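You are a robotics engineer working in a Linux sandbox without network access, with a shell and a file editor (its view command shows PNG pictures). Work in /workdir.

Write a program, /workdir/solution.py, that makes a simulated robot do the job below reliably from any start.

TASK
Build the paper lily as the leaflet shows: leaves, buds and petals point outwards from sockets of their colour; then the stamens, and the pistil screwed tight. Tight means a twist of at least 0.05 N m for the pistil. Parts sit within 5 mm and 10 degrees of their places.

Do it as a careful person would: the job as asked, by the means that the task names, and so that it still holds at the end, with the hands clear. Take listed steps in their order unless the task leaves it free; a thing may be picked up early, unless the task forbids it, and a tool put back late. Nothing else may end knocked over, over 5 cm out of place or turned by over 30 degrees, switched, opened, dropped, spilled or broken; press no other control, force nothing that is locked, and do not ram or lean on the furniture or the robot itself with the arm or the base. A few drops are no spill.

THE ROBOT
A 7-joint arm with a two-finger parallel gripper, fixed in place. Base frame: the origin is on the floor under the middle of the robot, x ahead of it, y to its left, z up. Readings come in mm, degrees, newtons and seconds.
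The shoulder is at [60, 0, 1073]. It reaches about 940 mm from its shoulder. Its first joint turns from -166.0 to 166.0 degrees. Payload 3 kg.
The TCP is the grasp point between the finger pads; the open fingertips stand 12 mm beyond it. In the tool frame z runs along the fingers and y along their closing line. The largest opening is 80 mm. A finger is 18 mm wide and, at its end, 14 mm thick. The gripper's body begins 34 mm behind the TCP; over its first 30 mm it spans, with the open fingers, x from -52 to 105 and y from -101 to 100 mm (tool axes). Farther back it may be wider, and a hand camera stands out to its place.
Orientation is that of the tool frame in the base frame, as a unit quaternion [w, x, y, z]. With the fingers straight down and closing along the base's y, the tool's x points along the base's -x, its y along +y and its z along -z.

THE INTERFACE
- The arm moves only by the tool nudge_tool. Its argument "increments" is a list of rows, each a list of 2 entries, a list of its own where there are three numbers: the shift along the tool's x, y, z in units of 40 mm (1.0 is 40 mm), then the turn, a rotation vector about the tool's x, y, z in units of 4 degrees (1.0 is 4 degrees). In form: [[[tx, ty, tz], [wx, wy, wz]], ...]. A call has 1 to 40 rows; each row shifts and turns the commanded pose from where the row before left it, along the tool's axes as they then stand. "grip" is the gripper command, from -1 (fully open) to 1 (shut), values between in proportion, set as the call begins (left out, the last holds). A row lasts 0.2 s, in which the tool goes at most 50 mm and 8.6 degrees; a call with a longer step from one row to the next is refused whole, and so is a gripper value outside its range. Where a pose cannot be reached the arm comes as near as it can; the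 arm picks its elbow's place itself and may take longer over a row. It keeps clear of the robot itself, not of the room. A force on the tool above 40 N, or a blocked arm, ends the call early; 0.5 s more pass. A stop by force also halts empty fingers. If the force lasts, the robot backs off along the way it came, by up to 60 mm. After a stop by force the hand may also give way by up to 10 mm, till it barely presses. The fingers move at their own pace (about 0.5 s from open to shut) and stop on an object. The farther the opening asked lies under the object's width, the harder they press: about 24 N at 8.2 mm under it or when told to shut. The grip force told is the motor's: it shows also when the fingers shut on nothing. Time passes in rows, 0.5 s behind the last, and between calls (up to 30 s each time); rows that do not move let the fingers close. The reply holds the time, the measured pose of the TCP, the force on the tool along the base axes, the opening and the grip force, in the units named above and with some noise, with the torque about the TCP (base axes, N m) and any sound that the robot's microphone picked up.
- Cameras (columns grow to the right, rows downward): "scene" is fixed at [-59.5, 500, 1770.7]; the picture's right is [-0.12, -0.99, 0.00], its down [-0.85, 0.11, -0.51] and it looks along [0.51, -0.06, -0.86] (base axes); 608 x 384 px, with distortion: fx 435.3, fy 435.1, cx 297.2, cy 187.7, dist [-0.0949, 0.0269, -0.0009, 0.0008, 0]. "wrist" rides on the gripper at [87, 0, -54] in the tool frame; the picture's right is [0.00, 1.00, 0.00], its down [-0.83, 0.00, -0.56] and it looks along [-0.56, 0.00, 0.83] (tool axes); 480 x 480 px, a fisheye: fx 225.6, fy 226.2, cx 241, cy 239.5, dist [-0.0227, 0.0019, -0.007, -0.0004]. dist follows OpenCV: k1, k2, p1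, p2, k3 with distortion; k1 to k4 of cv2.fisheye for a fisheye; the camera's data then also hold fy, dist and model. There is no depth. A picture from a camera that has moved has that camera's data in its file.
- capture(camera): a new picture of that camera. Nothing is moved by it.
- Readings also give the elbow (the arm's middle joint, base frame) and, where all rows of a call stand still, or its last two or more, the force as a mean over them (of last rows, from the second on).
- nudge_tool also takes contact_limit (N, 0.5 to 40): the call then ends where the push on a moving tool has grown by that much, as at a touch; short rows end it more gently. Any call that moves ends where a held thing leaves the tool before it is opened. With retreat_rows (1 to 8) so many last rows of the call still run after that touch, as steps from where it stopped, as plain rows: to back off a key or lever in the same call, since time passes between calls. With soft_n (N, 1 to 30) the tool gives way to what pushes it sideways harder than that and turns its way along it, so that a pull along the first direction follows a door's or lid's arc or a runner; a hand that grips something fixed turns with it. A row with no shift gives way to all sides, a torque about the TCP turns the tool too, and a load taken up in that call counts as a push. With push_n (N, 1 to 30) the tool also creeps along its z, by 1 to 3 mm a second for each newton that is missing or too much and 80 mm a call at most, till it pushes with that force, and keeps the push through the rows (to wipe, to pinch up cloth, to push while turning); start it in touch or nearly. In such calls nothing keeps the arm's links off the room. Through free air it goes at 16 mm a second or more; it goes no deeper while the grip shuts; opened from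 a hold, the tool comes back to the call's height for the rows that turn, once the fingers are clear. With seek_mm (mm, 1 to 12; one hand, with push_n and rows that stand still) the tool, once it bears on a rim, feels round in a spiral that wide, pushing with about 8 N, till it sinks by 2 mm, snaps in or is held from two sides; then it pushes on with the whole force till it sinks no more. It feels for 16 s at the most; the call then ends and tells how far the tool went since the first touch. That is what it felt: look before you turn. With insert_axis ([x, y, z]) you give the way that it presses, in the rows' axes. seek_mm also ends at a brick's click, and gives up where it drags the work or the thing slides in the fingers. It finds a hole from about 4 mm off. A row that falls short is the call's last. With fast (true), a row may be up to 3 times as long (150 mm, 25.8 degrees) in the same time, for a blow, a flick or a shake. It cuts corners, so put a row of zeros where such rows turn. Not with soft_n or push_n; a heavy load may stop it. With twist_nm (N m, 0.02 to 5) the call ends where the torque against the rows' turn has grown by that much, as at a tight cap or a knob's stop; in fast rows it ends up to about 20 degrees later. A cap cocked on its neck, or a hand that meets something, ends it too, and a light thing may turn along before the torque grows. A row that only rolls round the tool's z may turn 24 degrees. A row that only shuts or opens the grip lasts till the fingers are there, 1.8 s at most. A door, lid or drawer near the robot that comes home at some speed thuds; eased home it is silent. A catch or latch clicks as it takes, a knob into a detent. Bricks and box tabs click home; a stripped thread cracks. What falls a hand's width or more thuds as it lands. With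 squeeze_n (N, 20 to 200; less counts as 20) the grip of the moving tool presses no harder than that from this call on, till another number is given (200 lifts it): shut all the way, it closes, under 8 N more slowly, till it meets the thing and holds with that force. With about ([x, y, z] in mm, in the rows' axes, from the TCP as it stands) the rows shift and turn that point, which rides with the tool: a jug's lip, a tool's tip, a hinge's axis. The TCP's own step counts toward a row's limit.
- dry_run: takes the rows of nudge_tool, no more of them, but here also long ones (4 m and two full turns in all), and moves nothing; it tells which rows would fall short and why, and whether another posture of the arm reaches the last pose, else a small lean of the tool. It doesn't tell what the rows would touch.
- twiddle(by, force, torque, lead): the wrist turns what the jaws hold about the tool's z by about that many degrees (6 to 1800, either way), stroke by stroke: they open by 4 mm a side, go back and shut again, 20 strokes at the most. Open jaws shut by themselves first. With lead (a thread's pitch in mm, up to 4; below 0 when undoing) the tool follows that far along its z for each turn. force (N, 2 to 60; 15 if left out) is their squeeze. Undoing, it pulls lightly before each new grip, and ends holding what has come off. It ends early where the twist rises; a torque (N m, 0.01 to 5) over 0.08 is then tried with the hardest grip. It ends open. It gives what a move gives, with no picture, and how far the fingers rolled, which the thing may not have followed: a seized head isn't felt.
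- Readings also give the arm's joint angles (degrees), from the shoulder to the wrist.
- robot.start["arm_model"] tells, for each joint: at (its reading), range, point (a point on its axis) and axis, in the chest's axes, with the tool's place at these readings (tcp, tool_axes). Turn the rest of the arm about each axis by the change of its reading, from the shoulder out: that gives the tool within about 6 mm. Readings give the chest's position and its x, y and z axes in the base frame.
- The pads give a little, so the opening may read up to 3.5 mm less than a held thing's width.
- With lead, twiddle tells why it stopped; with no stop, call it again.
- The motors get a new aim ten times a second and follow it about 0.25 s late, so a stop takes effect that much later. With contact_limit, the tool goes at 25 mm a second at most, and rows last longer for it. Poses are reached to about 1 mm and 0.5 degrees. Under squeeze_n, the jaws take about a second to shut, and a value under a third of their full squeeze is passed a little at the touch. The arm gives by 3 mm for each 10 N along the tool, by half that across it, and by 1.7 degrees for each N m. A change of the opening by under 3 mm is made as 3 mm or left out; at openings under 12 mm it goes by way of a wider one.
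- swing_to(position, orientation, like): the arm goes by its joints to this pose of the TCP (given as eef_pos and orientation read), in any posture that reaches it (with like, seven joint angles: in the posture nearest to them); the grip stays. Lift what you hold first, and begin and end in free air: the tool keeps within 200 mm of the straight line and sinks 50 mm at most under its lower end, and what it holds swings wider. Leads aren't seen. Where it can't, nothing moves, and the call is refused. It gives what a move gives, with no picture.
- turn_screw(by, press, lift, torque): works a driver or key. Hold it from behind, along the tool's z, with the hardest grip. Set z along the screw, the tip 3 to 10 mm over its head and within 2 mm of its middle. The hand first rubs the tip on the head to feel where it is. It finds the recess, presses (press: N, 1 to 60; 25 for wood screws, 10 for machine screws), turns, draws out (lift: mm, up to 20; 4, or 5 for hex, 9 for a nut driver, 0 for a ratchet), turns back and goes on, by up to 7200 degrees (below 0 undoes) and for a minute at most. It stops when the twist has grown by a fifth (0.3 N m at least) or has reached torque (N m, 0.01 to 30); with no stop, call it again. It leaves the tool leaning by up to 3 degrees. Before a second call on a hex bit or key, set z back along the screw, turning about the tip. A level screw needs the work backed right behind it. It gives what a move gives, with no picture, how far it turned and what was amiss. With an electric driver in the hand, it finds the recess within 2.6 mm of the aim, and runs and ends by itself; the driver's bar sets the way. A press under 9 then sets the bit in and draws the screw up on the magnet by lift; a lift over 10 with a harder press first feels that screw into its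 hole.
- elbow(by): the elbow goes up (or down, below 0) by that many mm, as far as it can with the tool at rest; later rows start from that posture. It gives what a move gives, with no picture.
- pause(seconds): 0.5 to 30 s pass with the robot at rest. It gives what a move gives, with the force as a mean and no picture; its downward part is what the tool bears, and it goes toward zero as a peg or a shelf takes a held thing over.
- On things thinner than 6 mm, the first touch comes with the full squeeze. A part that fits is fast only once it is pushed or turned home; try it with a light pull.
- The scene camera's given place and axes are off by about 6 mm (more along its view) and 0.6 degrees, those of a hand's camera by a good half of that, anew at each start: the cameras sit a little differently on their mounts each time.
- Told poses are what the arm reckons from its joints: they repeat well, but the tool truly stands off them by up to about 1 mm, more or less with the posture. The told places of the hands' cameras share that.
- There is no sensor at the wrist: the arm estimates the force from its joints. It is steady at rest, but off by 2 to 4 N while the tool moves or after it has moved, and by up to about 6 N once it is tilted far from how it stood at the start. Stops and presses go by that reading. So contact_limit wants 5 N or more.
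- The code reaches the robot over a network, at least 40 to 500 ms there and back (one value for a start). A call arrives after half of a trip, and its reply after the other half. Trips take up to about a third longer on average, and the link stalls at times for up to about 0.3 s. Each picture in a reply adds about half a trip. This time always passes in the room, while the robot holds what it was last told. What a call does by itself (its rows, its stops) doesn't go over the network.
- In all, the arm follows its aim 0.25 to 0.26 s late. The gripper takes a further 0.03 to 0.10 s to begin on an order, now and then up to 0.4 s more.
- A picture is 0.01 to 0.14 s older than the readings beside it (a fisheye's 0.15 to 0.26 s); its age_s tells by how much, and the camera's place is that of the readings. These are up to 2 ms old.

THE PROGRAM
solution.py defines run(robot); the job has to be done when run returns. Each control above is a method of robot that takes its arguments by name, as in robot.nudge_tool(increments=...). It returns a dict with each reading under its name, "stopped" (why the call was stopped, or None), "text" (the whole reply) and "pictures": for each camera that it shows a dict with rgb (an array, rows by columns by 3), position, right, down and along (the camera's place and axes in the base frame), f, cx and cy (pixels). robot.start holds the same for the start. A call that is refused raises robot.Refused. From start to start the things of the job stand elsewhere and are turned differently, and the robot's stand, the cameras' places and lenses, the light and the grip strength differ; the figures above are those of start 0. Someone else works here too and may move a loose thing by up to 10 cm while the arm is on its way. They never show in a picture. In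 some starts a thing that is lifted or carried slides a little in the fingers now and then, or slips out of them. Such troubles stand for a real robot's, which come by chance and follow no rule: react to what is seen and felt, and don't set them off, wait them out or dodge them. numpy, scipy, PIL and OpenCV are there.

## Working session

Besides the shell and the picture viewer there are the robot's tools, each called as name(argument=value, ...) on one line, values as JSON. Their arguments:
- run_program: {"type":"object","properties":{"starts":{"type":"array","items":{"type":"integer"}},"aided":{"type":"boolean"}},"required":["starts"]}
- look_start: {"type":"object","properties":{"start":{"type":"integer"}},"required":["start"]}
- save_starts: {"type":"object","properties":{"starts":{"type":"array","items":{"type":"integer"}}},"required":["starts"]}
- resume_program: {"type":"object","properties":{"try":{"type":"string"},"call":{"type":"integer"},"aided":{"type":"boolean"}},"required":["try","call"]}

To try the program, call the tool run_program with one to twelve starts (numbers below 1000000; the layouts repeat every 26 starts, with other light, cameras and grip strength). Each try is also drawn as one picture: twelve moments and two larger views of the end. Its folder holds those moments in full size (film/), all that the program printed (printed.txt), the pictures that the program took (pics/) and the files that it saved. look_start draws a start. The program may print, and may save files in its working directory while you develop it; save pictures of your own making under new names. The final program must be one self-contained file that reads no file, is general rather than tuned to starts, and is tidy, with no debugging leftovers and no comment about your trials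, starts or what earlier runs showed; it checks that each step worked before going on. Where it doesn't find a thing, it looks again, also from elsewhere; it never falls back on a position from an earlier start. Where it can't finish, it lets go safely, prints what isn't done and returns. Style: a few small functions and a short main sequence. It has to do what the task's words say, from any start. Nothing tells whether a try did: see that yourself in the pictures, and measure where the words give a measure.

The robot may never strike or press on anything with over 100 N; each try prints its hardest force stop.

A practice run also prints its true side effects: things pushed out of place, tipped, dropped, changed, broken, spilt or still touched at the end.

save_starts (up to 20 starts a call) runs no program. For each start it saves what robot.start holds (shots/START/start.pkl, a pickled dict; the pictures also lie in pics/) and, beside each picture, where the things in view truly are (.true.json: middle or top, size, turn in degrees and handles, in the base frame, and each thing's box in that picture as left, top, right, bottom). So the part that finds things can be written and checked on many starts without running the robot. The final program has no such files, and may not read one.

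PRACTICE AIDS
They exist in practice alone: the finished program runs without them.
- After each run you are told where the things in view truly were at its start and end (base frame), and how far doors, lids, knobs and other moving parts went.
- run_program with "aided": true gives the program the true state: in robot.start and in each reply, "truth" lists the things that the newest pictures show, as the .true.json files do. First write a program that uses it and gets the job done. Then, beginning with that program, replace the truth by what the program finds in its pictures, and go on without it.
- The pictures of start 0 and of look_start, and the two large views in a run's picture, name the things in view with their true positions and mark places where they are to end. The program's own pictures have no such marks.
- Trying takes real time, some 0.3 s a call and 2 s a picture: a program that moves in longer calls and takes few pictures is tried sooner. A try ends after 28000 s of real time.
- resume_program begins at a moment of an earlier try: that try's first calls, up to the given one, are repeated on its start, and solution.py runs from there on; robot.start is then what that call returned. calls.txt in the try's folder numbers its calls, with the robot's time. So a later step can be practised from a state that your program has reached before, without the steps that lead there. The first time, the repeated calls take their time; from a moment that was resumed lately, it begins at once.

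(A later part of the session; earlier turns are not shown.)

```bash
cd /workdir; ls; wc -l src/*; ls runs | tail -5; cat mk; cat src/p0_head.py src/p1_shapes.py
```

```text
__pycache__
data
dev
lg
mk
pics
py
runs
shots
sm
solution.py
src
start0
tmp
   89 src/p0_head.py
  203 src/p1_shapes.py
  369 src/p2_vision.py
  148 src/p3_arm.py
  205 src/p4_plan.py
  129 src/p5_scene.py
  393 src/p6_moves.py
  157 src/p7_job.py
 1693 total
035_start28
035_start30
035_start31
035_start35
035_start37
#!/bin/bash
cd /workdir; cat src/p*.py > solution.py; [ "$1" = final ] || cat dev/tail.py $1 >> solution.py; python3 -m py_compile solution.py && wc -l solution.py
"""Builds the paper lily. Lengths are in mm, angles in degrees, poses are 4 x 4 matrices."""
from contextlib import suppress
from copy import copy
from dataclasses import dataclass, field, replace
from functools import cached_property, lru_cache
from itertools import chain, product

import cv2
import numpy as np
from scipy import ndimage
from scipy.spatial import ConvexHull, cKDTree
from scipy.spatial.transform import Rotation

TABLE = 740.0
SHOULDER = np.array([60.0, 0.0, 1073.0])
X, Y, Z = np.eye(3)


class Trouble(Exception):
    """A step did not work out; the caller looks again and retries."""


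# ---------------------------------------------------------------- poses

def unit(vector):
    return np.asarray(vector, float) / np.linalg.norm(vector)


def shift(*offset):
    pose = np.eye(4)
    pose[:3, 3] = np.hstack(offset)
    return pose


def turn(axis, angle):
    pose = np.eye(4)
    pose[:3, :3] = cv2.Rodrigues(np.radians(angle) * np.asarray(axis, float))[0]
    return pose


def apply(pose, points):
    return np.asarray(points) @ pose[:3, :3].T + pose[:3, 3]


def inverse(pose):
    return np.linalg.inv(pose)


def placed(pose, position):
    """The orientation of a pose at another position."""
    return shift(np.asarray(position) - pose[:3, 3]) @ pose


def twisted(pose, twist):
    """A pose shifted by twist[:3] and turned about its own origin by twist[3:]."""
    return placed(turn(twist[3:], 1) @ pose, pose[:3, 3] + twist[:3])


def difference(pose, other):
    """The twist that takes a pose to another."""
    rotation = Rotation.from_matrix(other[:3, :3] @ pose[:3, :3].T)
    return np.r_[other[:3, 3] - pose[:3, 3], rotation.as_rotvec(degrees=True)]


def apart(pose, other):
    """Distance and angle between two poses."""
    return np.linalg.norm(difference(pose, other).reshape(2, 3), axis=1)


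def tilt(pose):
    return np.degrees(np.arccos(np.clip(pose[2, 2], -1, 1)))


def azimuth(vector):
    return np.degrees(np.arctan2(vector[1], vector[0]))


def heading(angle):
    return turn(Z, angle)[:3, 0]


def radius(position):
    return np.linalg.norm((position - SHOULDER)[..., :2], axis=-1)


def downward(camera_side, lean=0.0):
    """A tool that points down, leaning its fingers towards the camera's side."""
    return turn(Z, camera_side) @ turn(Y, -lean) @ turn(X, 180)



# ---------------------------------------------------------------- shapes

def box(low, high):
    return np.array(list(product(*zip(low, high))), float)


def pillar(width, bottom, top):
    return box((-width / 2, -width / 2, bottom), (width / 2, width / 2, top))


def prism(outline, left, right):
    """A body with the given outline in x and z."""
    return np.array([(x, y, z) for x, z in outline for y in (left, right)], float)


def spindle(start, end, radii, stations=(0, 1), sides=12):
    """A round body with the given radii at fractions of its length."""
    along = np.subtract(end, start)
    across = unit(np.cross(along, (0.1, 1, 0.01)))
    ring = np.array([turn(unit(along), 360 * side / sides)[:3, :3] @ across for side in range(sides)])
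    return np.vstack([start + station * along + size * ring for station, size in np.broadcast(stations, radii)])


def drum(size, bottom, top, sides=16):
    return spindle(bottom * Z, top * Z, size, sides=sides)


def blade(root, length, slope, belly, widths, lifts):
    """The facets of a bent sheet that grows along x, with its rims lifted."""
    stations = [0, 6, 14, 25, 37, 50, 62, 74, 84, 93, 100]
    angles = np.radians(np.polyval(slope, (np.arange(101) + 0.5) / 100))
    ahead = np.outer(np.cos(angles), X) + np.outer(np.sin(angles), Z)
    spine = root + (np.cumsum(ahead, 0) - ahead)[stations] * length / 100
    sideways = np.outer([*widths, 0.3], Y)
    upwards = np.cross(ahead[stations], Y) * np.c_[[*lifts, 0]]
    section = ((-1, 1), (-0.5, belly), (0, 0), (0.5, belly), (1, 1))
    grid = np.stack([spine + side * sideways + lift * upwards for side, lift in section], 1)
    return [grid[i:i + 2, j:j + 2].reshape(4, 3) for i in range(10) for j in range(4)]


class Shape:
    """A thing as groups of convex pieces with their colour, listed from the bottom up."""

    def __init__(self, name, *groups, grain=1.5):
        self.name, self.layers, self.grain = name, groups, grain
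        self.colours = np.array([colour for colour, pieces in groups for _ in pieces])
        self.groups = np.array([index + 1 for index, (_, pieces) in enumerate(groups) for _ in pieces])
        self.pieces = [piece for _, pieces in groups for piece in pieces]
        self.corners = np.vstack(self.pieces)

    @cached_property
    def facets(self):
        """Triangles, their normals scaled by the area that they can show, and their colours."""
        triangles, shares, colours = [], [], []
        for piece, colour in zip(self.pieces, self.colours):
            faces = [[0, 1, 2], [1, 2, 3]] if len(piece) == 4 else ConvexHull(piece).simplices
            triangles += list(piece[faces])
            shares += [0.5 if len(piece) == 4 else 0.25] * len(faces)
            colours += [colour] * len(faces)
        a, b, c = np.swapaxes(triangles, 0, 1)
        return np.array(triangles), np.cross(b - a, c - a) * np.c_[shares], np.array(colours)

    @cached_property
    def probes(self):
        """A few points spread evenly over the surface, with their normals, scaled to a total of 1, and their colours."""
        triangles, normals, colours = self.facets
        areas = np.linalg.norm(normals, axis=1)
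        picks = np.searchsorted(np.cumsum(areas), np.linspace(0.002, 0.998, 200) * areas.sum())
        points = np.einsum("nk,nkd->nd", np.random.default_rng(0).dirichlet([1, 1, 1], 200), triangles[picks])
        return points, normals[picks] / areas[picks, None] / 200, colours[picks]

    @cached_property
    def skin(self):
        """Points all over the surface, for checking clearances."""
        points = []
        for a, b, c in self.facets[0]:
            steps = int(np.linalg.norm([b - a, c - a, c - b], axis=1).max() / self.grain) + 1
            i, j = np.triu_indices(steps + 1)
            points.append(a + np.outer(i / steps, b - a) + np.outer(1 - j / steps, c - a))
        points = np.vstack(points)
        return points[np.unique(np.round(points / self.grain), axis=0, return_index=True)[1]]

    @cached_property
    def middle(self):
        return self.probes[0].mean(0)


# Parts have their origin in the collar above the peg, x towards their tip and z up along the peg.
PEG = [pillar(5.9, -13.9, -3.1), pillar(8.6, -3.1, 3.1)]
LEAF = Shape("leaf", ("green", PEG + blade(
    (4.5, 0, 0.6), 106.9, (-46.7, 26.4, 11.6), 0.4, (4.3, 7.6, 10.4, 13.3, 15.0, 15.4, 14.0, 11.3, 7.9, 3.7),
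    (3.0, 4.8, 6.7, 7.3, 8.7, 9.6, 9.3, 5.8, 4.4, 2.6))))
PINK = Shape("pink petal", ("pink", PEG + blade(
    (2.3, 0, 0.7), 97.0, (-10.2, -28.6, 29.8), 0.3, (2.4, 8.3, 13.1, 17.7, 21.6, 22.9, 20.8, 17.1, 12.4, 6.5),
    (0.7, 1.5, 2.5, 3.1, 3.2, 5.2, 5.0, 3.3, 2.5, 1.3))))
RED = Shape("red petal", ("red", PEG + blade(
    (3.0, 0, 0.8), 96.3, (-60.6, 4.0, 34.5), 0.2, (4.0, 8.9, 14.1, 19.4, 24.3, 27.1, 25.1, 20.4, 15.1, 7.7),
    (1.1, 2.2, 3.8, 5.1, 5.6, 7.5, 8.3, 5.8, 4.0, 2.3))))
BUD = Shape(
    "bud", ("lime", [spindle((0.4, 0, 2), (8.2, 0, 9.5), 2.2), spindle((8.2, 0, 9.5), (31.2, 0, 16.5), 2.2)]),
    ("yellow", PEG + [spindle((31.2, 0, 16.5), (82.8, 0, 33), (1.2, 3.5, 6.5, 7.7, 8.9, 8.5, 7.9, 5.8, 4.0, 0.8),
                              (0, 0.06, 0.15, 0.28, 0.42, 0.56, 0.7, 0.82, 0.92, 1))]))
STAMENS = Shape("stamen ring", ("lime", [drum(7, 0, 12.7)]), ("orange", [
    apply(turn(Z, angle), spindle((21, -5.9, 49.7), (21, 5.9, 49.7), 2.1, sides=6)) for angle in range(0, 360, 60)]))
PISTIL = Shape("pistil", ("lime", [
    spindle(0 * Z, 18.9 * Z, (5.1, 5.1, 3), (0, 0.73, 1)), drum(3, 18.9, 50.2),
    spindle(50.2 * Z, 68.1 * Z, (3, 7.9, 7.9, 5.5), (0, 0.28, 0.88, 1))]))

# Where the parts end, in the frame of the stand, in the leaflet's order.
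SEATS = {shape: [turn(Z, angle) @ shift(offset, 0, height) for angle in angles] for shape, offset, height, angles in (
    (LEAF, 48, 36.6, (90, 210, 330)), (BUD, 48, 36.6, (30, 150)), (PINK, 21, 109.6, (90, 210, 330)),
    (RED, 18, 116.1, (30, 150, 270)), (STAMENS, 0, 113, (0,)), (PISTIL, 0, 128, (0,)))}

# The pitch with which a part lies on the table, the right way up.
RESTING = {LEAF: 17, PINK: 20, RED: 24}
# How far above its seat a part meets the stud; pegs meet their socket's rim 11 mm above it.
LEADS = {STAMENS: 25, PISTIL: 10}


def sockets(shape, depth):
    return [apply(seat, pillar(11.3, -3.1 - depth, -3.1)) for seat in SEATS[shape]]


def holes(*shapes):
    return [apply(seat, pillar(6.8, -3.2, -3.1)) for shape in shapes for seat in SEATS[shape]]


STAND = Shape(
    "stand", ("stone", [drum(68, 0, 22, 48)]), ("green", sockets(LEAF, 11.5)), ("yellow", sockets(BUD, 11.5)),
    ("dark", holes(LEAF, BUD)), ("green", [drum(5.6, 22, 88), drum(28, 88, 94, 32), drum(7.5, 94, 113)]),
    ("pink", sockets(PINK, 12.5)), ("dark", holes(PINK)), ("crimson", sockets(RED, 19)), ("dark", holes(RED)),
    ("stone", [drum(2.7, 113, 138)]))
BOARD = Shape("board", ("wood", [box((-115, -105, 0), (115, 105, 10))]), grain=4)
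HOLDER = Shape("holder", ("wood", [pillar(11.3, -14.1, -3.1)]), ("dark", [pillar(6.8, -3.2, -3.1)]))
LEAFLET = Shape("leaflet", ("stone", [prism([(-96, 0), (96, 0), (0, 268)], -210, 210)]), grain=7)


# How far a pose may be off, in mm and degrees, for a part that lies about and for one that was put into a socket.
LYING, SOCKETED = (3, 8), (0.8, 0.8, 0.3, 2, 2, 2)
FLAT = (4, 4, 0.1, 0.01, 0.01, 2)  # and for a thing that stands flat


@dataclass(eq=False)
class Thing:
    shape: Shape
    pose: np.ndarray
    doubt: tuple = LYING
    barred: list = field(default_factory=list)  # the grips that have failed on it

    @property
    def middle(self):
        return apply(self.pose, self.shape.middle)

    @property
    def skin(self):
        return apply(self.pose, self.shape.skin)

    @property
    def plugged(self):
        """Whether it stands with its peg in a socket."""
        return self.shape not in LEADS and tilt(self.pose) < 10

    @property
    def grips(self):
        return [grip for grip in grips(self.shape) if grip not in self.barred]


def both_fingers(opening, *pieces):
    return [(piece + opening / 2 * Y) * (1, side, 1) for piece in pieces for side in (1, -1)]


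PAD = np.array([(-9.3, -5.2), (9.3, -5.2), (9.3, 8.26), (5.4, 12.16), (-5.4, 12.16), (-9.3, 8.26)])


def pads(opening):
    """The black pads as the camera sees them, in the tool frame."""
    pad = np.vstack([prism(PAD, 0.84, 9), prism(PAD * 0.946 + (0, 0.19), 0, 0)])
    return Shape("pads", ("dark", both_fingers(opening, pad)))


def knuckles(opening):
    links = [((8, -5.2), (14.5, -5.2), (14, -18), (26, -18)), ((14, -18), (27, -18), (11, -24), (11, -35), (27, -35))]
    return both_fingers(opening, *(np.array([(x, y, z) for x in (-10, 10) for y, z in link]) for link in links))


def screen(opening):
    """The parts of the hand that block the camera's view."""
    body = [prism([(21, -35.7), (28, -100)], y, y + 20) for y in range(-100, 100, 20)]
    return both_fingers(opening, prism(PAD, 0, 14)) + knuckles(opening) + body


def fingers(opening):
    return both_fingers(opening, box((-9, 0, -6), (9, 14, 12.2))) + knuckles(opening)


LENS = (87, 0, -54)
# The rest of the hand: body, connector, camera, the camera's bracket, flange and wrist.
PALM = [np.vstack([box((-x, -y, z), (x, y, -60)) for x, y, z in (
            (21, 60, -34.7), (13, 92, -34.7), (15, 98, -39.5), (20, 102, -48), (28, 102, -100))]),
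        box((-52, -17, -82), (-25, 17, -45)), prism([(100, -53), (116, -72), (93, -87), (77, -68)], -15, 15),
        prism([(25, -92), (80, -67), (88, -82), (25, -110)], -6, 6), drum(40, -115, -100, 8), drum(52, -270, -115, 8)]
```

```bash
cd /workdir; cat src/p3_arm.py src/p4_plan.py
```

```text
# ---------------------------------------------------------------- the arm

class Joints:
    """The arm's kinematics, to tell beforehand what it can reach and how it gets there."""

    def __init__(self, start):
        model, chest = start["arm_model"], np.array(start["chest position"])
        self.zero = np.array(model["at"])
        self.low, self.high = np.array(model["range"], float).T
        self.low[3] = 28  # the elbow never locks straight
        self.points = model["point"] + chest
        self.axes = np.array([unit(axis) for axis in model["axis"]])
        self.tool = shift(model["tcp"] + chest)
        self.tool[:3, :3] = np.transpose(model["tool_axes"])

    def forward(self, angles):
        """Tool poses, joint positions and joint axes for rows of joint angles."""
        poses = np.tile(np.eye(4), (len(angles), 1, 1))
        points, axes = [], []
        for point, axis, angle in zip(self.points, self.axes, np.radians(angles - self.zero).T):
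            points.append(poses[:, :3, :3] @ point + poses[:, :3, 3])
            axes.append(poses[:, :3, :3] @ axis)
            cross, angle = np.cross(np.eye(3), axis), angle[:, None, None]
            spin = np.eye(3) + np.sin(angle) * cross + (1 - np.cos(angle)) * cross @ cross
            poses[:, :3, :3] = poses[:, :3, :3] @ spin
            poses[:, :3, 3] = points[-1] - poses[:, :3, :3] @ point
        return poses @ self.tool, np.stack(points, 1), np.stack(axes, 1)

    def solve(self, goal, near=None, margin=2):
        """Joint angles for a tool pose, close to the given ones if any and a margin off their limits, or None."""
        if stretch(goal) > 720:
            return None
        side = azimuth(goal[:3, 3] - SHOULDER)
        seeds = [[side, 25, 0, 100, wrist, 60, roll] for wrist in (-50, 0, 50) for roll in (-170, -45, 80)]
        angles = np.array(seeds if near is None else [near], float)
        free = np.ones(angles.shape)
        for step in range(45):
            poses, points, axes = self.forward(angles)
            spin = Rotation.from_matrix(goal[:3, :3] @ poses[:, :3, :3].transpose(0, 2, 1))
            error = np.hstack([(goal[:3, 3] - poses[:, :3, 3]) / 300, spin.as_rotvec()])[..., None]
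            good = np.linalg.norm(error, axis=(1, 2)) < 0.003
            if good.any() and (step >= 20 or near is not None):
                angles = angles[good]
                return angles[np.argmin(abs(angles[:, 2]) + 0.3 * abs(angles[:, 4]) + 0.1 * abs(angles[:, 6] + 45))]
            slopes = np.concatenate([np.cross(axes, poses[:, None, :3, 3] - points) / 300, axes], 2) * free[..., None]
            back = slopes @ np.linalg.inv(slopes.transpose(0, 2, 1) @ slopes + 1e-3 * np.eye(6))
            relax = -np.radians(angles * np.eye(7)[2])[..., None] * (0.2 if step < 15 and near is None else 0)
            change = np.degrees(back @ (error - slopes.transpose(0, 2, 1) @ relax) + relax)[..., 0]
            wanted = angles + change / np.maximum(1, abs(change).max(1, keepdims=True) / 25)
            angles = np.clip(wanted, self.low + margin, self.high - margin)
            free = np.where(angles == wanted, 1, 0.2)
        return None


def stretch(tool):
    """The least distance from the shoulder to the wrist for a tool pose; the arm spans 719 mm."""
    shoulder = apply(inverse(tool), SHOULDER) + 210 * Z
    return np.hypot(np.hypot(*shoulder[:2]) - 88, shoulder[2])


class Arm:
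    """The robot's controls in terms of poses."""
    STILL = [[0, 0, 0], [0, 0, 0]]

    def __init__(self, robot):
        self.robot, self.reading = robot, robot.start
        self.joints = Joints(robot.start)
        self.camera = Camera(robot.start["pictures"]["wrist"], self.pose)
        self.aim = self.pose
        self.held = None  # a part, with its pose in the tool frame
        self.grasp = None  # that pose as it was measured after the part last moved in the fingers

    @property
    def pose(self):
        pose = shift(self.reading["eef_pos"])
        pose[:3, :3] = Rotation.from_quat(np.roll(self.reading["orientation"], -1)).as_matrix()
        return pose

    @property
    def angles(self):
        return np.array(self.reading["joint angles"])

    @property
    def opening(self):
        return self.reading["opening"]

    def call(self, control, **arguments):
        try:
            self.reading = getattr(self.robot, control)(**arguments)
        except self.robot.Refused as refusal:
            raise Trouble(str(refusal)) from None
        if self.reading["stopped"]:
            self.aim = self.pose
        if self.held and self.opening < 3:
            raise Trouble(f"the {self.held.shape.name} slipped out of the fingers")
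        return self.reading["stopped"]

    def glide(self, *goals, step=45.0, rest=0, **options):
        """Moves the tool along straight lines. Returns why it stopped short, or None."""
        rows = []
        for start, goal in zip((self.aim, *goals), goals):
            twist, (distance, angle) = difference(start, goal), apart(start, goal)
            count = int(max(distance / step, angle / min(8, step))) + 1
            for row in range(count):
                axes = twisted(start, twist * row / count)[:3, :3]
                rows.append([(twist[:3] @ axes / count / 40).tolist(), (twist[3:] @ axes / count / 4).tolist()])
        rows += [self.STILL] * rest
        for first in range(0, len(rows), 40):
            stopped = self.call("nudge_tool", increments=rows[first:first + 40], **options)
            if stopped and "row's line" in stopped:
                self.aim = twisted(start, twist * (difference(start, self.pose)[:3] @ twist[:3]) / distance ** 2)
            if stopped:
                return stopped
        short = (apart(self.pose, goals[-1]) > (6, 4)).any()
        self.aim = self.pose if short or "push_n" in options else goals[-1]
        return "the arm fell short" if short else None

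    def go(self, *goals, **options):
        """A glide through free air, which has to arrive."""
        if stopped := self.glide(*goals, **options):
            raise Trouble(stopped)

    def settle(self, goal, **options):
        """Moves to a pose and takes out most of what the arm falls short by."""
        self.go(goal, step=10, rest=2, **options)
        for _ in range(2):
            error = difference(self.pose, goal)
            if apart(self.pose, goal).max() > 0.55:
                self.aim = twisted(goal, -0.75 * error)
                self.go(goal, rest=2, **options)

    def swing(self, goal, angles):
        orientation = np.roll(Rotation.from_matrix(goal[:3, :3]).as_quat(), 1)
        if stopped := self.call("swing_to", position=goal[:3, 3].tolist(), orientation=orientation.tolist(),
                                like=angles.tolist()):
            raise Trouble(stopped)
        self.aim = goal

    def open(self, width):
        self.call("nudge_tool", increments=[self.STILL] * 2, grip=1 - min(width, 80) / 40)

    def shut(self, force):
        self.call("nudge_tool", increments=[self.STILL] * 2, grip=1, squeeze_n=force)

    def look(self):
        self.call("nudge_tool", increments=[self.STILL])
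        return View(self.camera, self.robot.capture(camera="wrist")["pictures"]["wrist"]["rgb"], self.pose, self.opening)


# ---------------------------------------------------------------- grips

@dataclass(eq=False)
class Grip:
    """The tool's pose in a part's frame, the width between the pads, and how poor a choice it is."""
    tool: np.ndarray
    width: float
    cost: float
    room: float = 13  # how much wider the fingers open to get round the part

    @property
    def opening(self):
        return self.width + self.room


def collar_grips(shape):
    """Pinches of the collar with a corner of the pads, which leave the blade untouched.

    The shallow ones stay above the rim of a socket; the rolled ones are for a part that lies on its side.
    """
    sheet = shape.skin[(shape.skin[:, 0] > 2) & (abs(shape.skin[:, :2]).max(1) > 4.4)]
    kinds = [(0, None, 13), (0, 9.2, 13)] + [(side * roll, depth, room) for side in (1, -1) for roll, depth, room in (
        (26, 9.2, 8), (30, 9.4, 6), (35, 9.8, 6), (40, 10.2, 6), (60, 6.3, 10), (75, 9.2, 10), (90, 9.2, 10), (110, 9.2, 10))]
    for (roll, depth, room), lean, side in product(kinds, range(-48, 49, 6), (0, 180)):
        depth = depth or 10.3 + max(lean / 20, -lean / 10)
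        axes = turn(X, roll) @ turn(Y, lean) @ turn(Z, side) @ turn(X, 180)
        pinched = np.vstack(PEG if abs(roll) > 50 else PEG[1:]) @ axes[:3, :3]
        middle, width = (pinched.max(0) + pinched.min(0)) / 2, np.ptp(pinched[:, 1])
        outward = 1 if side == 0 else -1
        x, y, z = (sheet @ axes[:3, :3] - middle * Y).T
        blade = np.min(outward * x[(abs(y) > width / 2 - 0.5) & (z + depth < 13.4)], initial=99)
        offset = max(np.clip(lean / 3, 0, 6), 10.4 - blade)
        tool = axes @ shift(-outward * offset, middle[1], -depth)
        blinding = max(0, 25 - np.linalg.norm(shape.skin - apply(tool, LENS), axis=1).min())
        if offset < 8.6 and depth < 12.3 and blinding < 10:
            cost = abs(roll) / 10 + 2 * max(0, depth - 9.2) + max(0, offset - 7) + abs(lean) / 40 + blinding / 4
            yield Grip(tool, width, cost, room)


def peg_grips():
    """Pinches of the peg alone, for a part that lies upside down."""
    for lean, side in product(range(-60, 61, 10), (0, 180)):
        axes = turn(Y, lean) @ turn(Z, side)
        depth = 13 - (PEG[1] @ axes[:3, 2]).min()
        yield Grip(axes @ shift((-9 * Z @ axes[:3, 0]), 0, -depth), 5.9, 12 + abs(lean) / 20)


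@lru_cache
def grips(shape):
    down = turn(X, 180)
    if shape is BUD:
        head = shift(52.5, 0, 23.3) @ turn(Y, -17.7)
        found = [Grip(head @ turn(X, spin) @ turn(Y, lean) @ turn(Z, side) @ down @ shift(0, 0, -7 - abs(lean) / 12),
                      17, 3 + abs(lean) / 15 + 3 * (side == 0) + 10 * np.cos(np.radians(spin)) ** 2)
                 for spin, lean, side in product(range(0, 360, 10), range(-45, 46, 15), (0, 180))]
        found += [replace(grip, cost=grip.cost + 3 * (grip.tool[0, 0] > 0))  # the head would be too near the lens
                  for grip in collar_grips(shape) if abs(grip.tool[1, 1]) > 0.99]
    elif shape in (STAMENS, PISTIL):
        height, depth, width = (49.7, 8, 46) if shape is STAMENS else (60.6, 6, 15.8)
        found = [Grip(shift(0, 0, height) @ turn(Z, yaw) @ turn(Y, lean) @ down @ shift(0, 0, -depth), width, abs(lean) / 10)
                 for yaw, lean in product(range(30, 390, 60), range(-90, 91, 10))]
    else:
        found = [*collar_grips(shape), *peg_grips()]
    return sorted(found, key=lambda grip: grip.cost)


# ---------------------------------------------------------------- room for the hand

RELEASE = 5  # how much wider than a part the fingers open to let it go
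HOVER = 30  # how far back along the fingers the hand pauses before a grip and after it
REGRIP = 4  # the cost of putting a part down on the way


@lru_cache
def hand(opening):
    """The hand's blocks as (corners, bounding planes, distance to keep)."""
    blocks = [(corners, 1.0) for corners in fingers(opening)] + [(corners, 2.5) for corners in PALM]
    return [(corners, np.unique(ConvexHull(corners).equations.round(5), axis=0), keep) for corners, keep in blocks]


def slack(tool, opening, cloud, enough=15.0):
    """How much more room than it needs the hand has to the table and to a cloud of points."""
    blocks = hand(round(opening, 1))
    least = min([enough] + [(corners @ tool[2, :3]).min() + tool[2, 3] - TABLE - keep for corners, _, keep in blocks])
    if least < -1.5:
        return least
    x, y, z = local = tool[:3, :3].T @ (cloud - tool[:3, 3]).T
    for corners, planes, keep in blocks:
        low, high = corners.min(0) - least - keep, corners.max(0) + least + keep
        near = local[:, (z > low[2]) & (z < high[2]) & (x > low[0]) & (x < high[0]) & (y > low[1]) & (y < high[1])]
        if near.size:
            least = min(least, (planes[:, :3] @ near + planes[:, 3:]).max(0).min() - keep)
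    return least


def grounded(shape, pose):
    """A pose raised or lowered till the shape rests on the table."""
    return shift(0, 0, TABLE - apply(pose, shape.corners)[:, 2].min()) @ pose


def thinned(cloud, grain):
    return cloud[np.unique(np.floor(cloud / grain) @ (1, 1e3, 1e6), return_index=True)[1]]


def forearm_clear(joints, angles, cloud):
    spine = np.linspace(*joints.forward(angles[None])[1][0, [3, 5]], 8)
    high = cloud[cloud[:, 2] > spine[:, 2].min() - 75]
    return spine[:, 2].min() > TABLE + 85 and np.linalg.norm(high[:, None] - spine, axis=2).min(initial=99) > 75


class Site:
    """A pose of a part, and what it costs to take it from there or to put it there with each grip."""

    def __init__(self, shape, pose, cloud, joints, socket=None, cost=0, end=None):
        self.shape, self.pose, self.joints, self.cost = shape, pose, joints, cost
        self.socket = socket  # the stand or the holder that takes the part here, if any
        self.end = end or self  # the site to which a part falls that is let go here
        distance = np.linalg.norm(cloud - apply(pose, grips(shape)[0].tool[:3, 3]), axis=1)
        self.far = thinned(cloud[distance < 500], 12)
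        self.others = np.vstack([cloud[distance < 50], thinned(cloud[(distance >= 50) & (distance < 300)], 4)])
        self.all = np.vstack([self.others, apply(pose, shape.skin)])
        self.take, self.gap, self.reachable = map(lru_cache(None), (self.take, self.gap, self.reachable))

    def strain(self, grip):
        return max(0, abs(stretch(self.pose @ grip.tool) - 495) - 195) / 10

    def reachable(self, grip):
        """Whether the arm can hold the hand there, and the way from above is free."""
        tool = self.pose @ grip.tool
        if any(slack(shift(0, 0, height) @ tool @ shift(0, 0, -back), grip.width, self.others, 0) < -1
               for height, back in product(range(25, 200, 25), (0, HOVER))):
            return False
        angles = self.joints.solve(tool, margin=8)
        return angles is not None and abs(angles[2]) < 50 and forearm_clear(self.joints, angles, self.far)

    def take(self, grip):
        tool = self.pose @ grip.tool
        if tool[2, 2] > -0.5 or self.strain(grip) > 2.5:
            return np.inf
        room = slack(tool, grip.opening, self.all, 3)
        if room < -0.7 or slack(tool, grip.width, self.others, 0) < -0.7 or any(
                slack(tool @ shift(0, 0, -back), grip.opening, self.all, 0) < 0 for back in (12, HOVER)):
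            return np.inf
        return (3 - room) / 2 + self.strain(grip) + 2 * (1 + tool[2, 2])

    def gap(self, grip):
        """How far above its place the part has to be let go, for the hand to fit."""
        most = 1.5 if self.shape in (STAMENS, PISTIL) else 7 if self.socket else 20
        lowest = -0.8 if self.socket else 0

        def fits(height, back=0):
            tool = shift(0, 0, height) @ self.pose @ grip.tool @ shift(0, 0, -back)
            return slack(tool, grip.width + RELEASE, self.others, lowest) >= lowest
        if not (fits(most) and fits(most, 15) and fits(most, HOVER) and fits(most + 12) and fits(most + 35)):
            return np.inf
        low, high = -0.5, most
        while high - low > 0.3:
            low, high = (low, (low + high) / 2) if fits((low + high) / 2) else ((low + high) / 2, high)
        return max(high, 0)

    def put(self, grip):
        tool, squareness = self.pose @ grip.tool, abs(grip.tool[1, 1])
        if tool[2, 2] > 0.35 or self.strain(grip) > 2:
            return np.inf
        if self.socket and (grip.tool[2, 2] > 0.35 or self.shape in RESTING and squareness < 0.7):  # the peg is covered
            return np.inf
        gap = self.gap(grip)
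        if self.socket:
            return self.cost + gap / 4 + 1.5 * max(0, gap - 5) + self.strain(grip)
        topples = self.shape in RESTING and squareness < 0.98 and tilt(self.pose) < 25
        return self.cost + gap / 4 + 6 * topples + self.strain(grip)


@dataclass
class Move:
    cost: float = np.inf
    grip: Grip = None
    target: Site = None


def best_move(source, targets, choice, limit=np.inf):
    """The best way to bring a part from one site to any of some others, with a choice of grips."""
    best = Move(limit)
    for grip in choice:
        if grip.cost < best.cost and grip.cost + source.take(grip) < best.cost:
            for target in targets:
                cost = grip.cost + source.take(grip)
                cost += target.put(grip) if cost + target.cost < best.cost else np.inf
                if cost < best.cost and source.reachable(grip) and target.reachable(grip):
                    best = Move(cost, grip, target)
    return best


def first_move(source, seats, stops, choice):
    """The first move of the best way to a seat: straight there, or by a stop where the grip is changed."""
    best, every = best_move(source, seats, choice), grips(source.shape)
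    least = min([20] + [grip.cost + seat.put(grip) for grip in every if grip.cost < 6 for seat in seats])
    for stop in stops if best.cost > REGRIP + least + 2 else ():
        first = best_move(source, [stop], choice, best.cost - REGRIP - least - 2)
        if first.grip:
            first.cost += REGRIP + best_move(stop.end, seats, every, 30).cost
            best = min(best, first, key=lambda move: move.cost)
    return best
```

```bash
cd /workdir; cat src/p5_scene.py src/p7_job.py
```

```text
# ---------------------------------------------------------------- what is known of the table

def gap_in_plan(points, cloud):
    return cKDTree(cloud[:, :2]).query(points[:, :2])[0].min()


class Scene:
    def __init__(self, joints):
        self.joints, self.top, self.stand = joints, None, None
        self.furniture, self.loose, self.mounted = [], [], []

    @property
    def boards(self):
        return [thing for thing in self.furniture if thing.shape is BOARD]

    def things(self, *without):
        every = [self.stand, *self.furniture, *self.loose, *self.mounted]
        return [thing for thing in every if thing and thing not in without]

    def cloud(self, *without):
        return np.vstack([np.zeros(3)] + [thing.skin for thing in self.things(*without)])

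    def missing(self, shape):
        return len(SEATS[shape]) - sum(part.shape is shape for part in self.mounted)

    def spare(self, shape):
        return [part for part in self.loose if part.shape is shape]

    def flower(self):
        """The stand and what is mounted on it, as one shape."""
        groups = [(colour, [apply(inverse(self.stand.pose) @ thing.pose, piece) for piece in pieces])
                  for thing in (self.stand, *self.mounted) for colour, pieces in thing.shape.layers]
        return Shape("flower", *sorted(groups, key=lambda group: np.vstack(group[1])[:, 2].mean()))

    def move_stand(self, pose):
        change = pose @ inverse(self.stand.pose)
        for thing in (self.stand, *self.mounted):
            thing.pose = change @ thing.pose

    def follow_boards(self, views, spot):
        """Measures the boards next to a spot anew; their holders go along."""
        for board in self.boards:
            if gap_in_plan(spot[None], board.skin) < 90:
                pose, quality = track(BOARD, board.pose, views, FLAT)
                change = pose @ inverse(board.pose) if quality > 0.4 else np.eye(4)
                for thing in [thing for thing in self.furniture if (abs(apply(inverse(board.pose), thing.middle)) < 110).all()]:
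                    thing.pose = change @ thing.pose

    def places(self, shape):
        """The free poses on the stand that are meant for a shape."""
        yaws = range(0, 360, 60) if shape in (STAMENS, PISTIL) else [0]
        poses = [self.stand.pose @ seat @ turn(Z, yaw) for seat in SEATS[shape] for yaw in yaws]
        return [pose for pose in poses if all(apart(pose, part.pose)[0] > 7 for part in self.mounted)]

    def finished(self, shapes):
        """The surface of the parts of some shapes, as they will sit on the stand."""
        return np.vstack([np.zeros(3)] + [apply(self.stand.pose @ seat, shape.skin)
                                          for shape in shapes for seat in SEATS[shape]])

    def sits(self, part):
        """Whether a part is in one of its places."""
        if part.shape in (STAMENS, PISTIL):
            return tilt(part.pose) < 8 and apart(part.pose, self.places(part.shape)[0])[0] < 4.5
        return any((apart(part.pose, pose) < (3.5, 8.5)).all() for pose in self.places(part.shape))

    def mount(self, part):
        place = min(self.places(part.shape), key=lambda pose: apart(part.pose, pose)[0])
        part.pose = placed(part.pose, place[:3, 3])
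        self.loose.remove(part)
        self.mounted.append(part)

    def source(self, part):
        return Site(part.shape, part.pose, self.cloud(part), self.joints)

    def seats(self, part, shape=None):
        """The sites on the stand that are meant for a part, or for parts of another shape."""
        cloud = self.cloud(part)
        return [Site(part.shape, pose, cloud, self.joints, self.stand) for pose in self.places(shape or part.shape)]

    def holders(self, part):
        """The sites in the empty holders on the boards."""
        cloud = self.cloud(part)
        others = cKDTree(self.cloud(part, *self.furniture[1:]))
        for holder, yaw in product(self.furniture, range(0, 360, 90)):
            pose = holder.pose @ turn(Z, yaw)
            if holder.shape is HOLDER and others.query(apply(pose, part.shape.corners))[0].min() > 12:
                yield Site(part.shape, pose, cloud, self.joints, holder, 0.5 + apart(pose, part.pose)[0] / 500)

    def spots(self, cloud):
        """A few roomy places on the table, within easy reach and away from the flower."""
        free = self.top & (np.linalg.norm((FLOOR_PLAN - self.stand.pose[:3, 3])[..., :2], axis=-1) > 190)
        free[cell_of(cloud)] = False
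        merit = np.minimum(ndimage.distance_transform_edt(free) * CELL, 90) - 0.3 * np.maximum(
            abs(radius(FLOOR_PLAN) - 560) - 90, 0) - 200 * ~footprint(FLOOR_PLAN[self.top], -90)
        for _ in range(3):
            spot = FLOOR_PLAN[peak(merit)]
            merit[footprint(spot[None], 80)] = -np.inf
            yield spot

    def rests(self, part):
        """Sites on the table for a part: upright, just as it is, or on its tip so that it falls upright."""
        shape, cloud = part.shape, self.cloud(part)
        plan, places = cKDTree(cloud[:, :2]), list(product(self.spots(cloud), range(0, 360, 60)))

        def sites(attitude, cost):
            poses = (grounded(shape, shift(spot) @ turn(Z, yaw) @ attitude @ shift(-shape.middle)) for spot, yaw in places)
            return [Site(shape, pose, cloud, self.joints, cost=cost + apart(pose, part.pose)[0] / 1000)
                    for pose in poses if plan.query(apply(pose, shape.corners)[:, :2])[0].min() > 12]
        yield from (upright := sites(turn(Y, RESTING[shape]), 1) if shape in RESTING else [])
        yield from sites(turn(Z, -azimuth(part.pose[:3, 0])) @ placed(part.pose, 0 * Z), 4)
        tip = shift(shape.corners[shape.corners[:, 0].argmax()])
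        for angle, site in product((40, 62), upright):
            pose = grounded(shape, site.pose @ tip @ turn(Y, angle) @ inverse(tip))
            yield Site(shape, pose, cloud, self.joints, cost=site.cost + 4 + angle / 20, end=site)

    def stops(self, part):
        """Sites where a part can be put down for a new grip. A bud stands up only in the socket of a petal."""
        if part.shape is BUD:
            yield from self.seats(part, RED) + self.seats(part, PINK)
        if part.shape in RESTING:
            yield from self.holders(part)
            upright = turn(Z, azimuth(part.pose[:3, 0])) @ turn(Y, RESTING[part.shape])
            pose, cloud = grounded(part.shape, placed(upright, part.pose[:3, 3])), self.cloud(part)
            corners = apply(pose, part.shape.corners)
            if gap_in_plan(corners, cloud) > 8 and footprint(FLOOR_PLAN[self.top], -25)[cell_of(corners)].all():
                yield Site(part.shape, pose, cloud, self.joints, cost=0.5)
        yield from self.rests(part)


# ---------------------------------------------------------------- making room

def clear(arm, scene, taken_up):
    """Sets aside the loose parts that would lie under or close beside what taken_up(shape) stands for."""
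    def in_the_way(part):
        if np.linalg.norm(part.middle - scene.stand.pose[:3, 3]) > 280:
            return False
        ghost = thinned(np.vstack([taken_up(part.shape) + 6 * way for way in (X, -X, Y, -Y, -Z)]), 3)
        source = Site(part.shape, part.pose, np.vstack([scene.cloud(part), ghost]), arm.joints)
        return cKDTree(ghost).query(part.skin)[0].min() < 6 or not best_move(source, list(scene.rests(part)), grips(part.shape)).grip
    for _ in range(10):
        part = next(filter(in_the_way, scene.loose), None)
        if part:
            views = inspect(arm, scene, part)
            if in_the_way(part):
                carry(arm, scene, part, views, best_move(scene.source(part), list(scene.rests(part)), part.grips))


def clear_flower(arm, scene):
    """Makes room for the flower: each part has to be free once those that go on before it are mounted."""
    order = list(SEATS)
    clear(arm, scene, lambda shape: scene.finished(order[:order.index(shape)]))


def handicap(scene, pose):
    """How awkward the leaves' seats are for the arm with the stand in a pose."""
    furniture = np.vstack([thing.skin for thing in scene.furniture])
    if gap_in_plan(apply(pose, STAND.corners), furniture) < 5:
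        return np.inf
    cloud, total = np.vstack([furniture, apply(pose, STAND.skin)]), 0
    for seat in SEATS[LEAF]:
        site = Site(LEAF, pose @ seat, cloud, scene.joints, scene.stand)
        flat = (grip for grip in grips(LEAF) if grip.cost < 1.5 and site.put(grip) < np.inf and site.reachable(grip))
        total += min((site.strain(grip) for grip in flat), default=10)
    return total


def shift_stand(arm, scene, home):
    """Sets the stand a little nearer and turns it a little, if the arm cannot serve all its sockets otherwise."""
    if handicap(scene, scene.stand.pose) < 10:
        return
    inward = -heading(azimuth(home[:3, 3] - SHOULDER))
    goal = min((shift(turn(Z, side)[:3, :3] @ inward * distance) @ home @ turn(Z, angle)
                for distance, side, angle in product((20, 42), (0, 40, -40), (0, 13, -13, 26, -26))),
               key=lambda pose: handicap(scene, pose) + apart(home, pose).sum() / 100)
    clear(arm, scene, lambda shape: apply(goal, STAND.skin))
    cloud = thinned(scene.cloud(scene.stand), 6)
    pinches = [turn(Z, yaw) @ shift(0, 1.5, 108.5) @ downward(side) for yaw in (0, 120, 240) for side in (0, 180)]
    pinch = next((pinch for pinch in pinches if all(
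        slack(pose @ pinch, 62, cloud) > 5 and within_reach(arm, pose @ pinch, cloud)
        for pose in (scene.stand.pose, goal))), None)
    if pinch is None:
        return
    arm.open(62)
    travel(arm, scene, shift(0, 0, 50) @ scene.stand.pose @ pinch)
    if refine(STAND, scene.stand.pose, [arm.look()], (1.5, 1))[1] < 0.3 or arm.glide(
            scene.stand.pose @ pinch, step=4, contact_limit=8):
        raise Trouble("the stand is not under the fingers")
    arm.shut(40)
    arm.glide(shift(0, 0, 4) @ arm.aim, shift(0, 0, 4) @ goal @ pinch, goal @ pinch, step=2, rest=2)
    scene.move_stand(arm.pose @ inverse(pinch))
    arm.open(62)
    arm.go(shift(0, 0, 50) @ arm.aim, step=10)
    locate_stand(arm, scene)


# ---------------------------------------------------------------- the job

def advance(arm, scene, shape):
    """Looks at the handiest part of a shape, and makes the next move with it unless it is in its seat."""
    if not scene.spare(shape):
        gather(scene, sweep(arm, scene), True)
    if not scene.spare(shape):
        raise Trouble(f"no {shape.name} is to be seen")
    part = min(scene.spare(shape), key=lambda part: (
        part.doubt != SOCKETED, len(part.barred) // 3, np.linalg.norm(part.middle - arm.pose[:3, 3])))
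    views = inspect(arm, scene, part)
    if scene.sits(part):
        return scene.mount(part)
    seats = scene.seats(part)
    carry(arm, scene, part, views, first_move(scene.source(part), seats, scene.stops(part), part.grips), seats)


def mount_all(arm, scene, shape):
    for _ in range(10 + 5 * len(SEATS[shape])):
        persist(advance, arm, scene, shape)
        if not scene.missing(shape):
            return
    raise Trouble(f"the {shape.name} does not get to its seat")


def tighten(arm, scene):
    """Screws the pistil down till the twist rises, and once more to be sure of it."""
    pistil = scene.mounted[-1]
    inspect(arm, scene, pistil)
    cloud = thinned(scene.cloud(), 6)
    tools = (placed(downward(azimuth(pistil.middle - SHOULDER) + swivel), apply(pistil.pose, 67 * Z))
             for swivel in (0, 45, -45, 90, -90, 180))
    tool = next((tool for tool in tools if within_reach(arm, tool, cloud)), None)
    if tool is None:
        raise Trouble("the pistil is out of reach")
    arm.open(30)
    travel(arm, scene, shift(0, 0, HOVER) @ tool)
    arm.settle(tool, contact_limit=8)
    stops = 0
    for _ in range(6):
        stops = stops + 1 if "torque" in (arm.call("twiddle", by=720, force=15, torque=0.08, lead=1) or "") else 0
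        if stops == 2:
            break
    arm.aim = arm.pose
    arm.open(30)
    arm.go(shift(0, 0, HOVER) @ arm.aim, step=10)
    if stops < 2:
        raise Trouble("the pistil does not get tight")


def free_hand(arm, scene):
    """Gets the hand empty and clear after a step went wrong."""
    if arm.held and arm.opening < 3:
        give_up(arm, scene, grounded(arm.held.shape, arm.pose @ arm.held.pose))
    arm.glide(shift(0, 0, 30) @ arm.aim, step=10)
    if arm.held:
        put(arm, scene, [])


def persist(step, arm, scene, *arguments):
    """Does a step, and starts it anew whenever it goes wrong."""
    for attempt in range(10):
        try:
            if attempt:
                free_hand(arm, scene)
            if attempt and scene.stand:
                locate_stand(arm, scene)
            return step(arm, scene, *arguments)
        except Trouble as trouble:
            reason = trouble
    raise reason


def run(robot):
    arm = Arm(robot)
    scene = Scene(arm.joints)
    try:
        persist(survey, arm, scene)
        with suppress(Trouble):
            persist(shift_stand, arm, scene, scene.stand.pose)
            persist(clear_flower, arm, scene)
        for shape in SEATS:
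            mount_all(arm, scene, shape)
        persist(tighten, arm, scene)
    except Trouble as trouble:
        left = [f"{scene.missing(shape)} x {shape.name}" for shape in SEATS if scene.missing(shape)]
        print(f"Stopped: {trouble}. Not done: {', '.join(left + ['tightening the pistil'])}.")
    with suppress(Trouble):
        free_hand(arm, scene)
```

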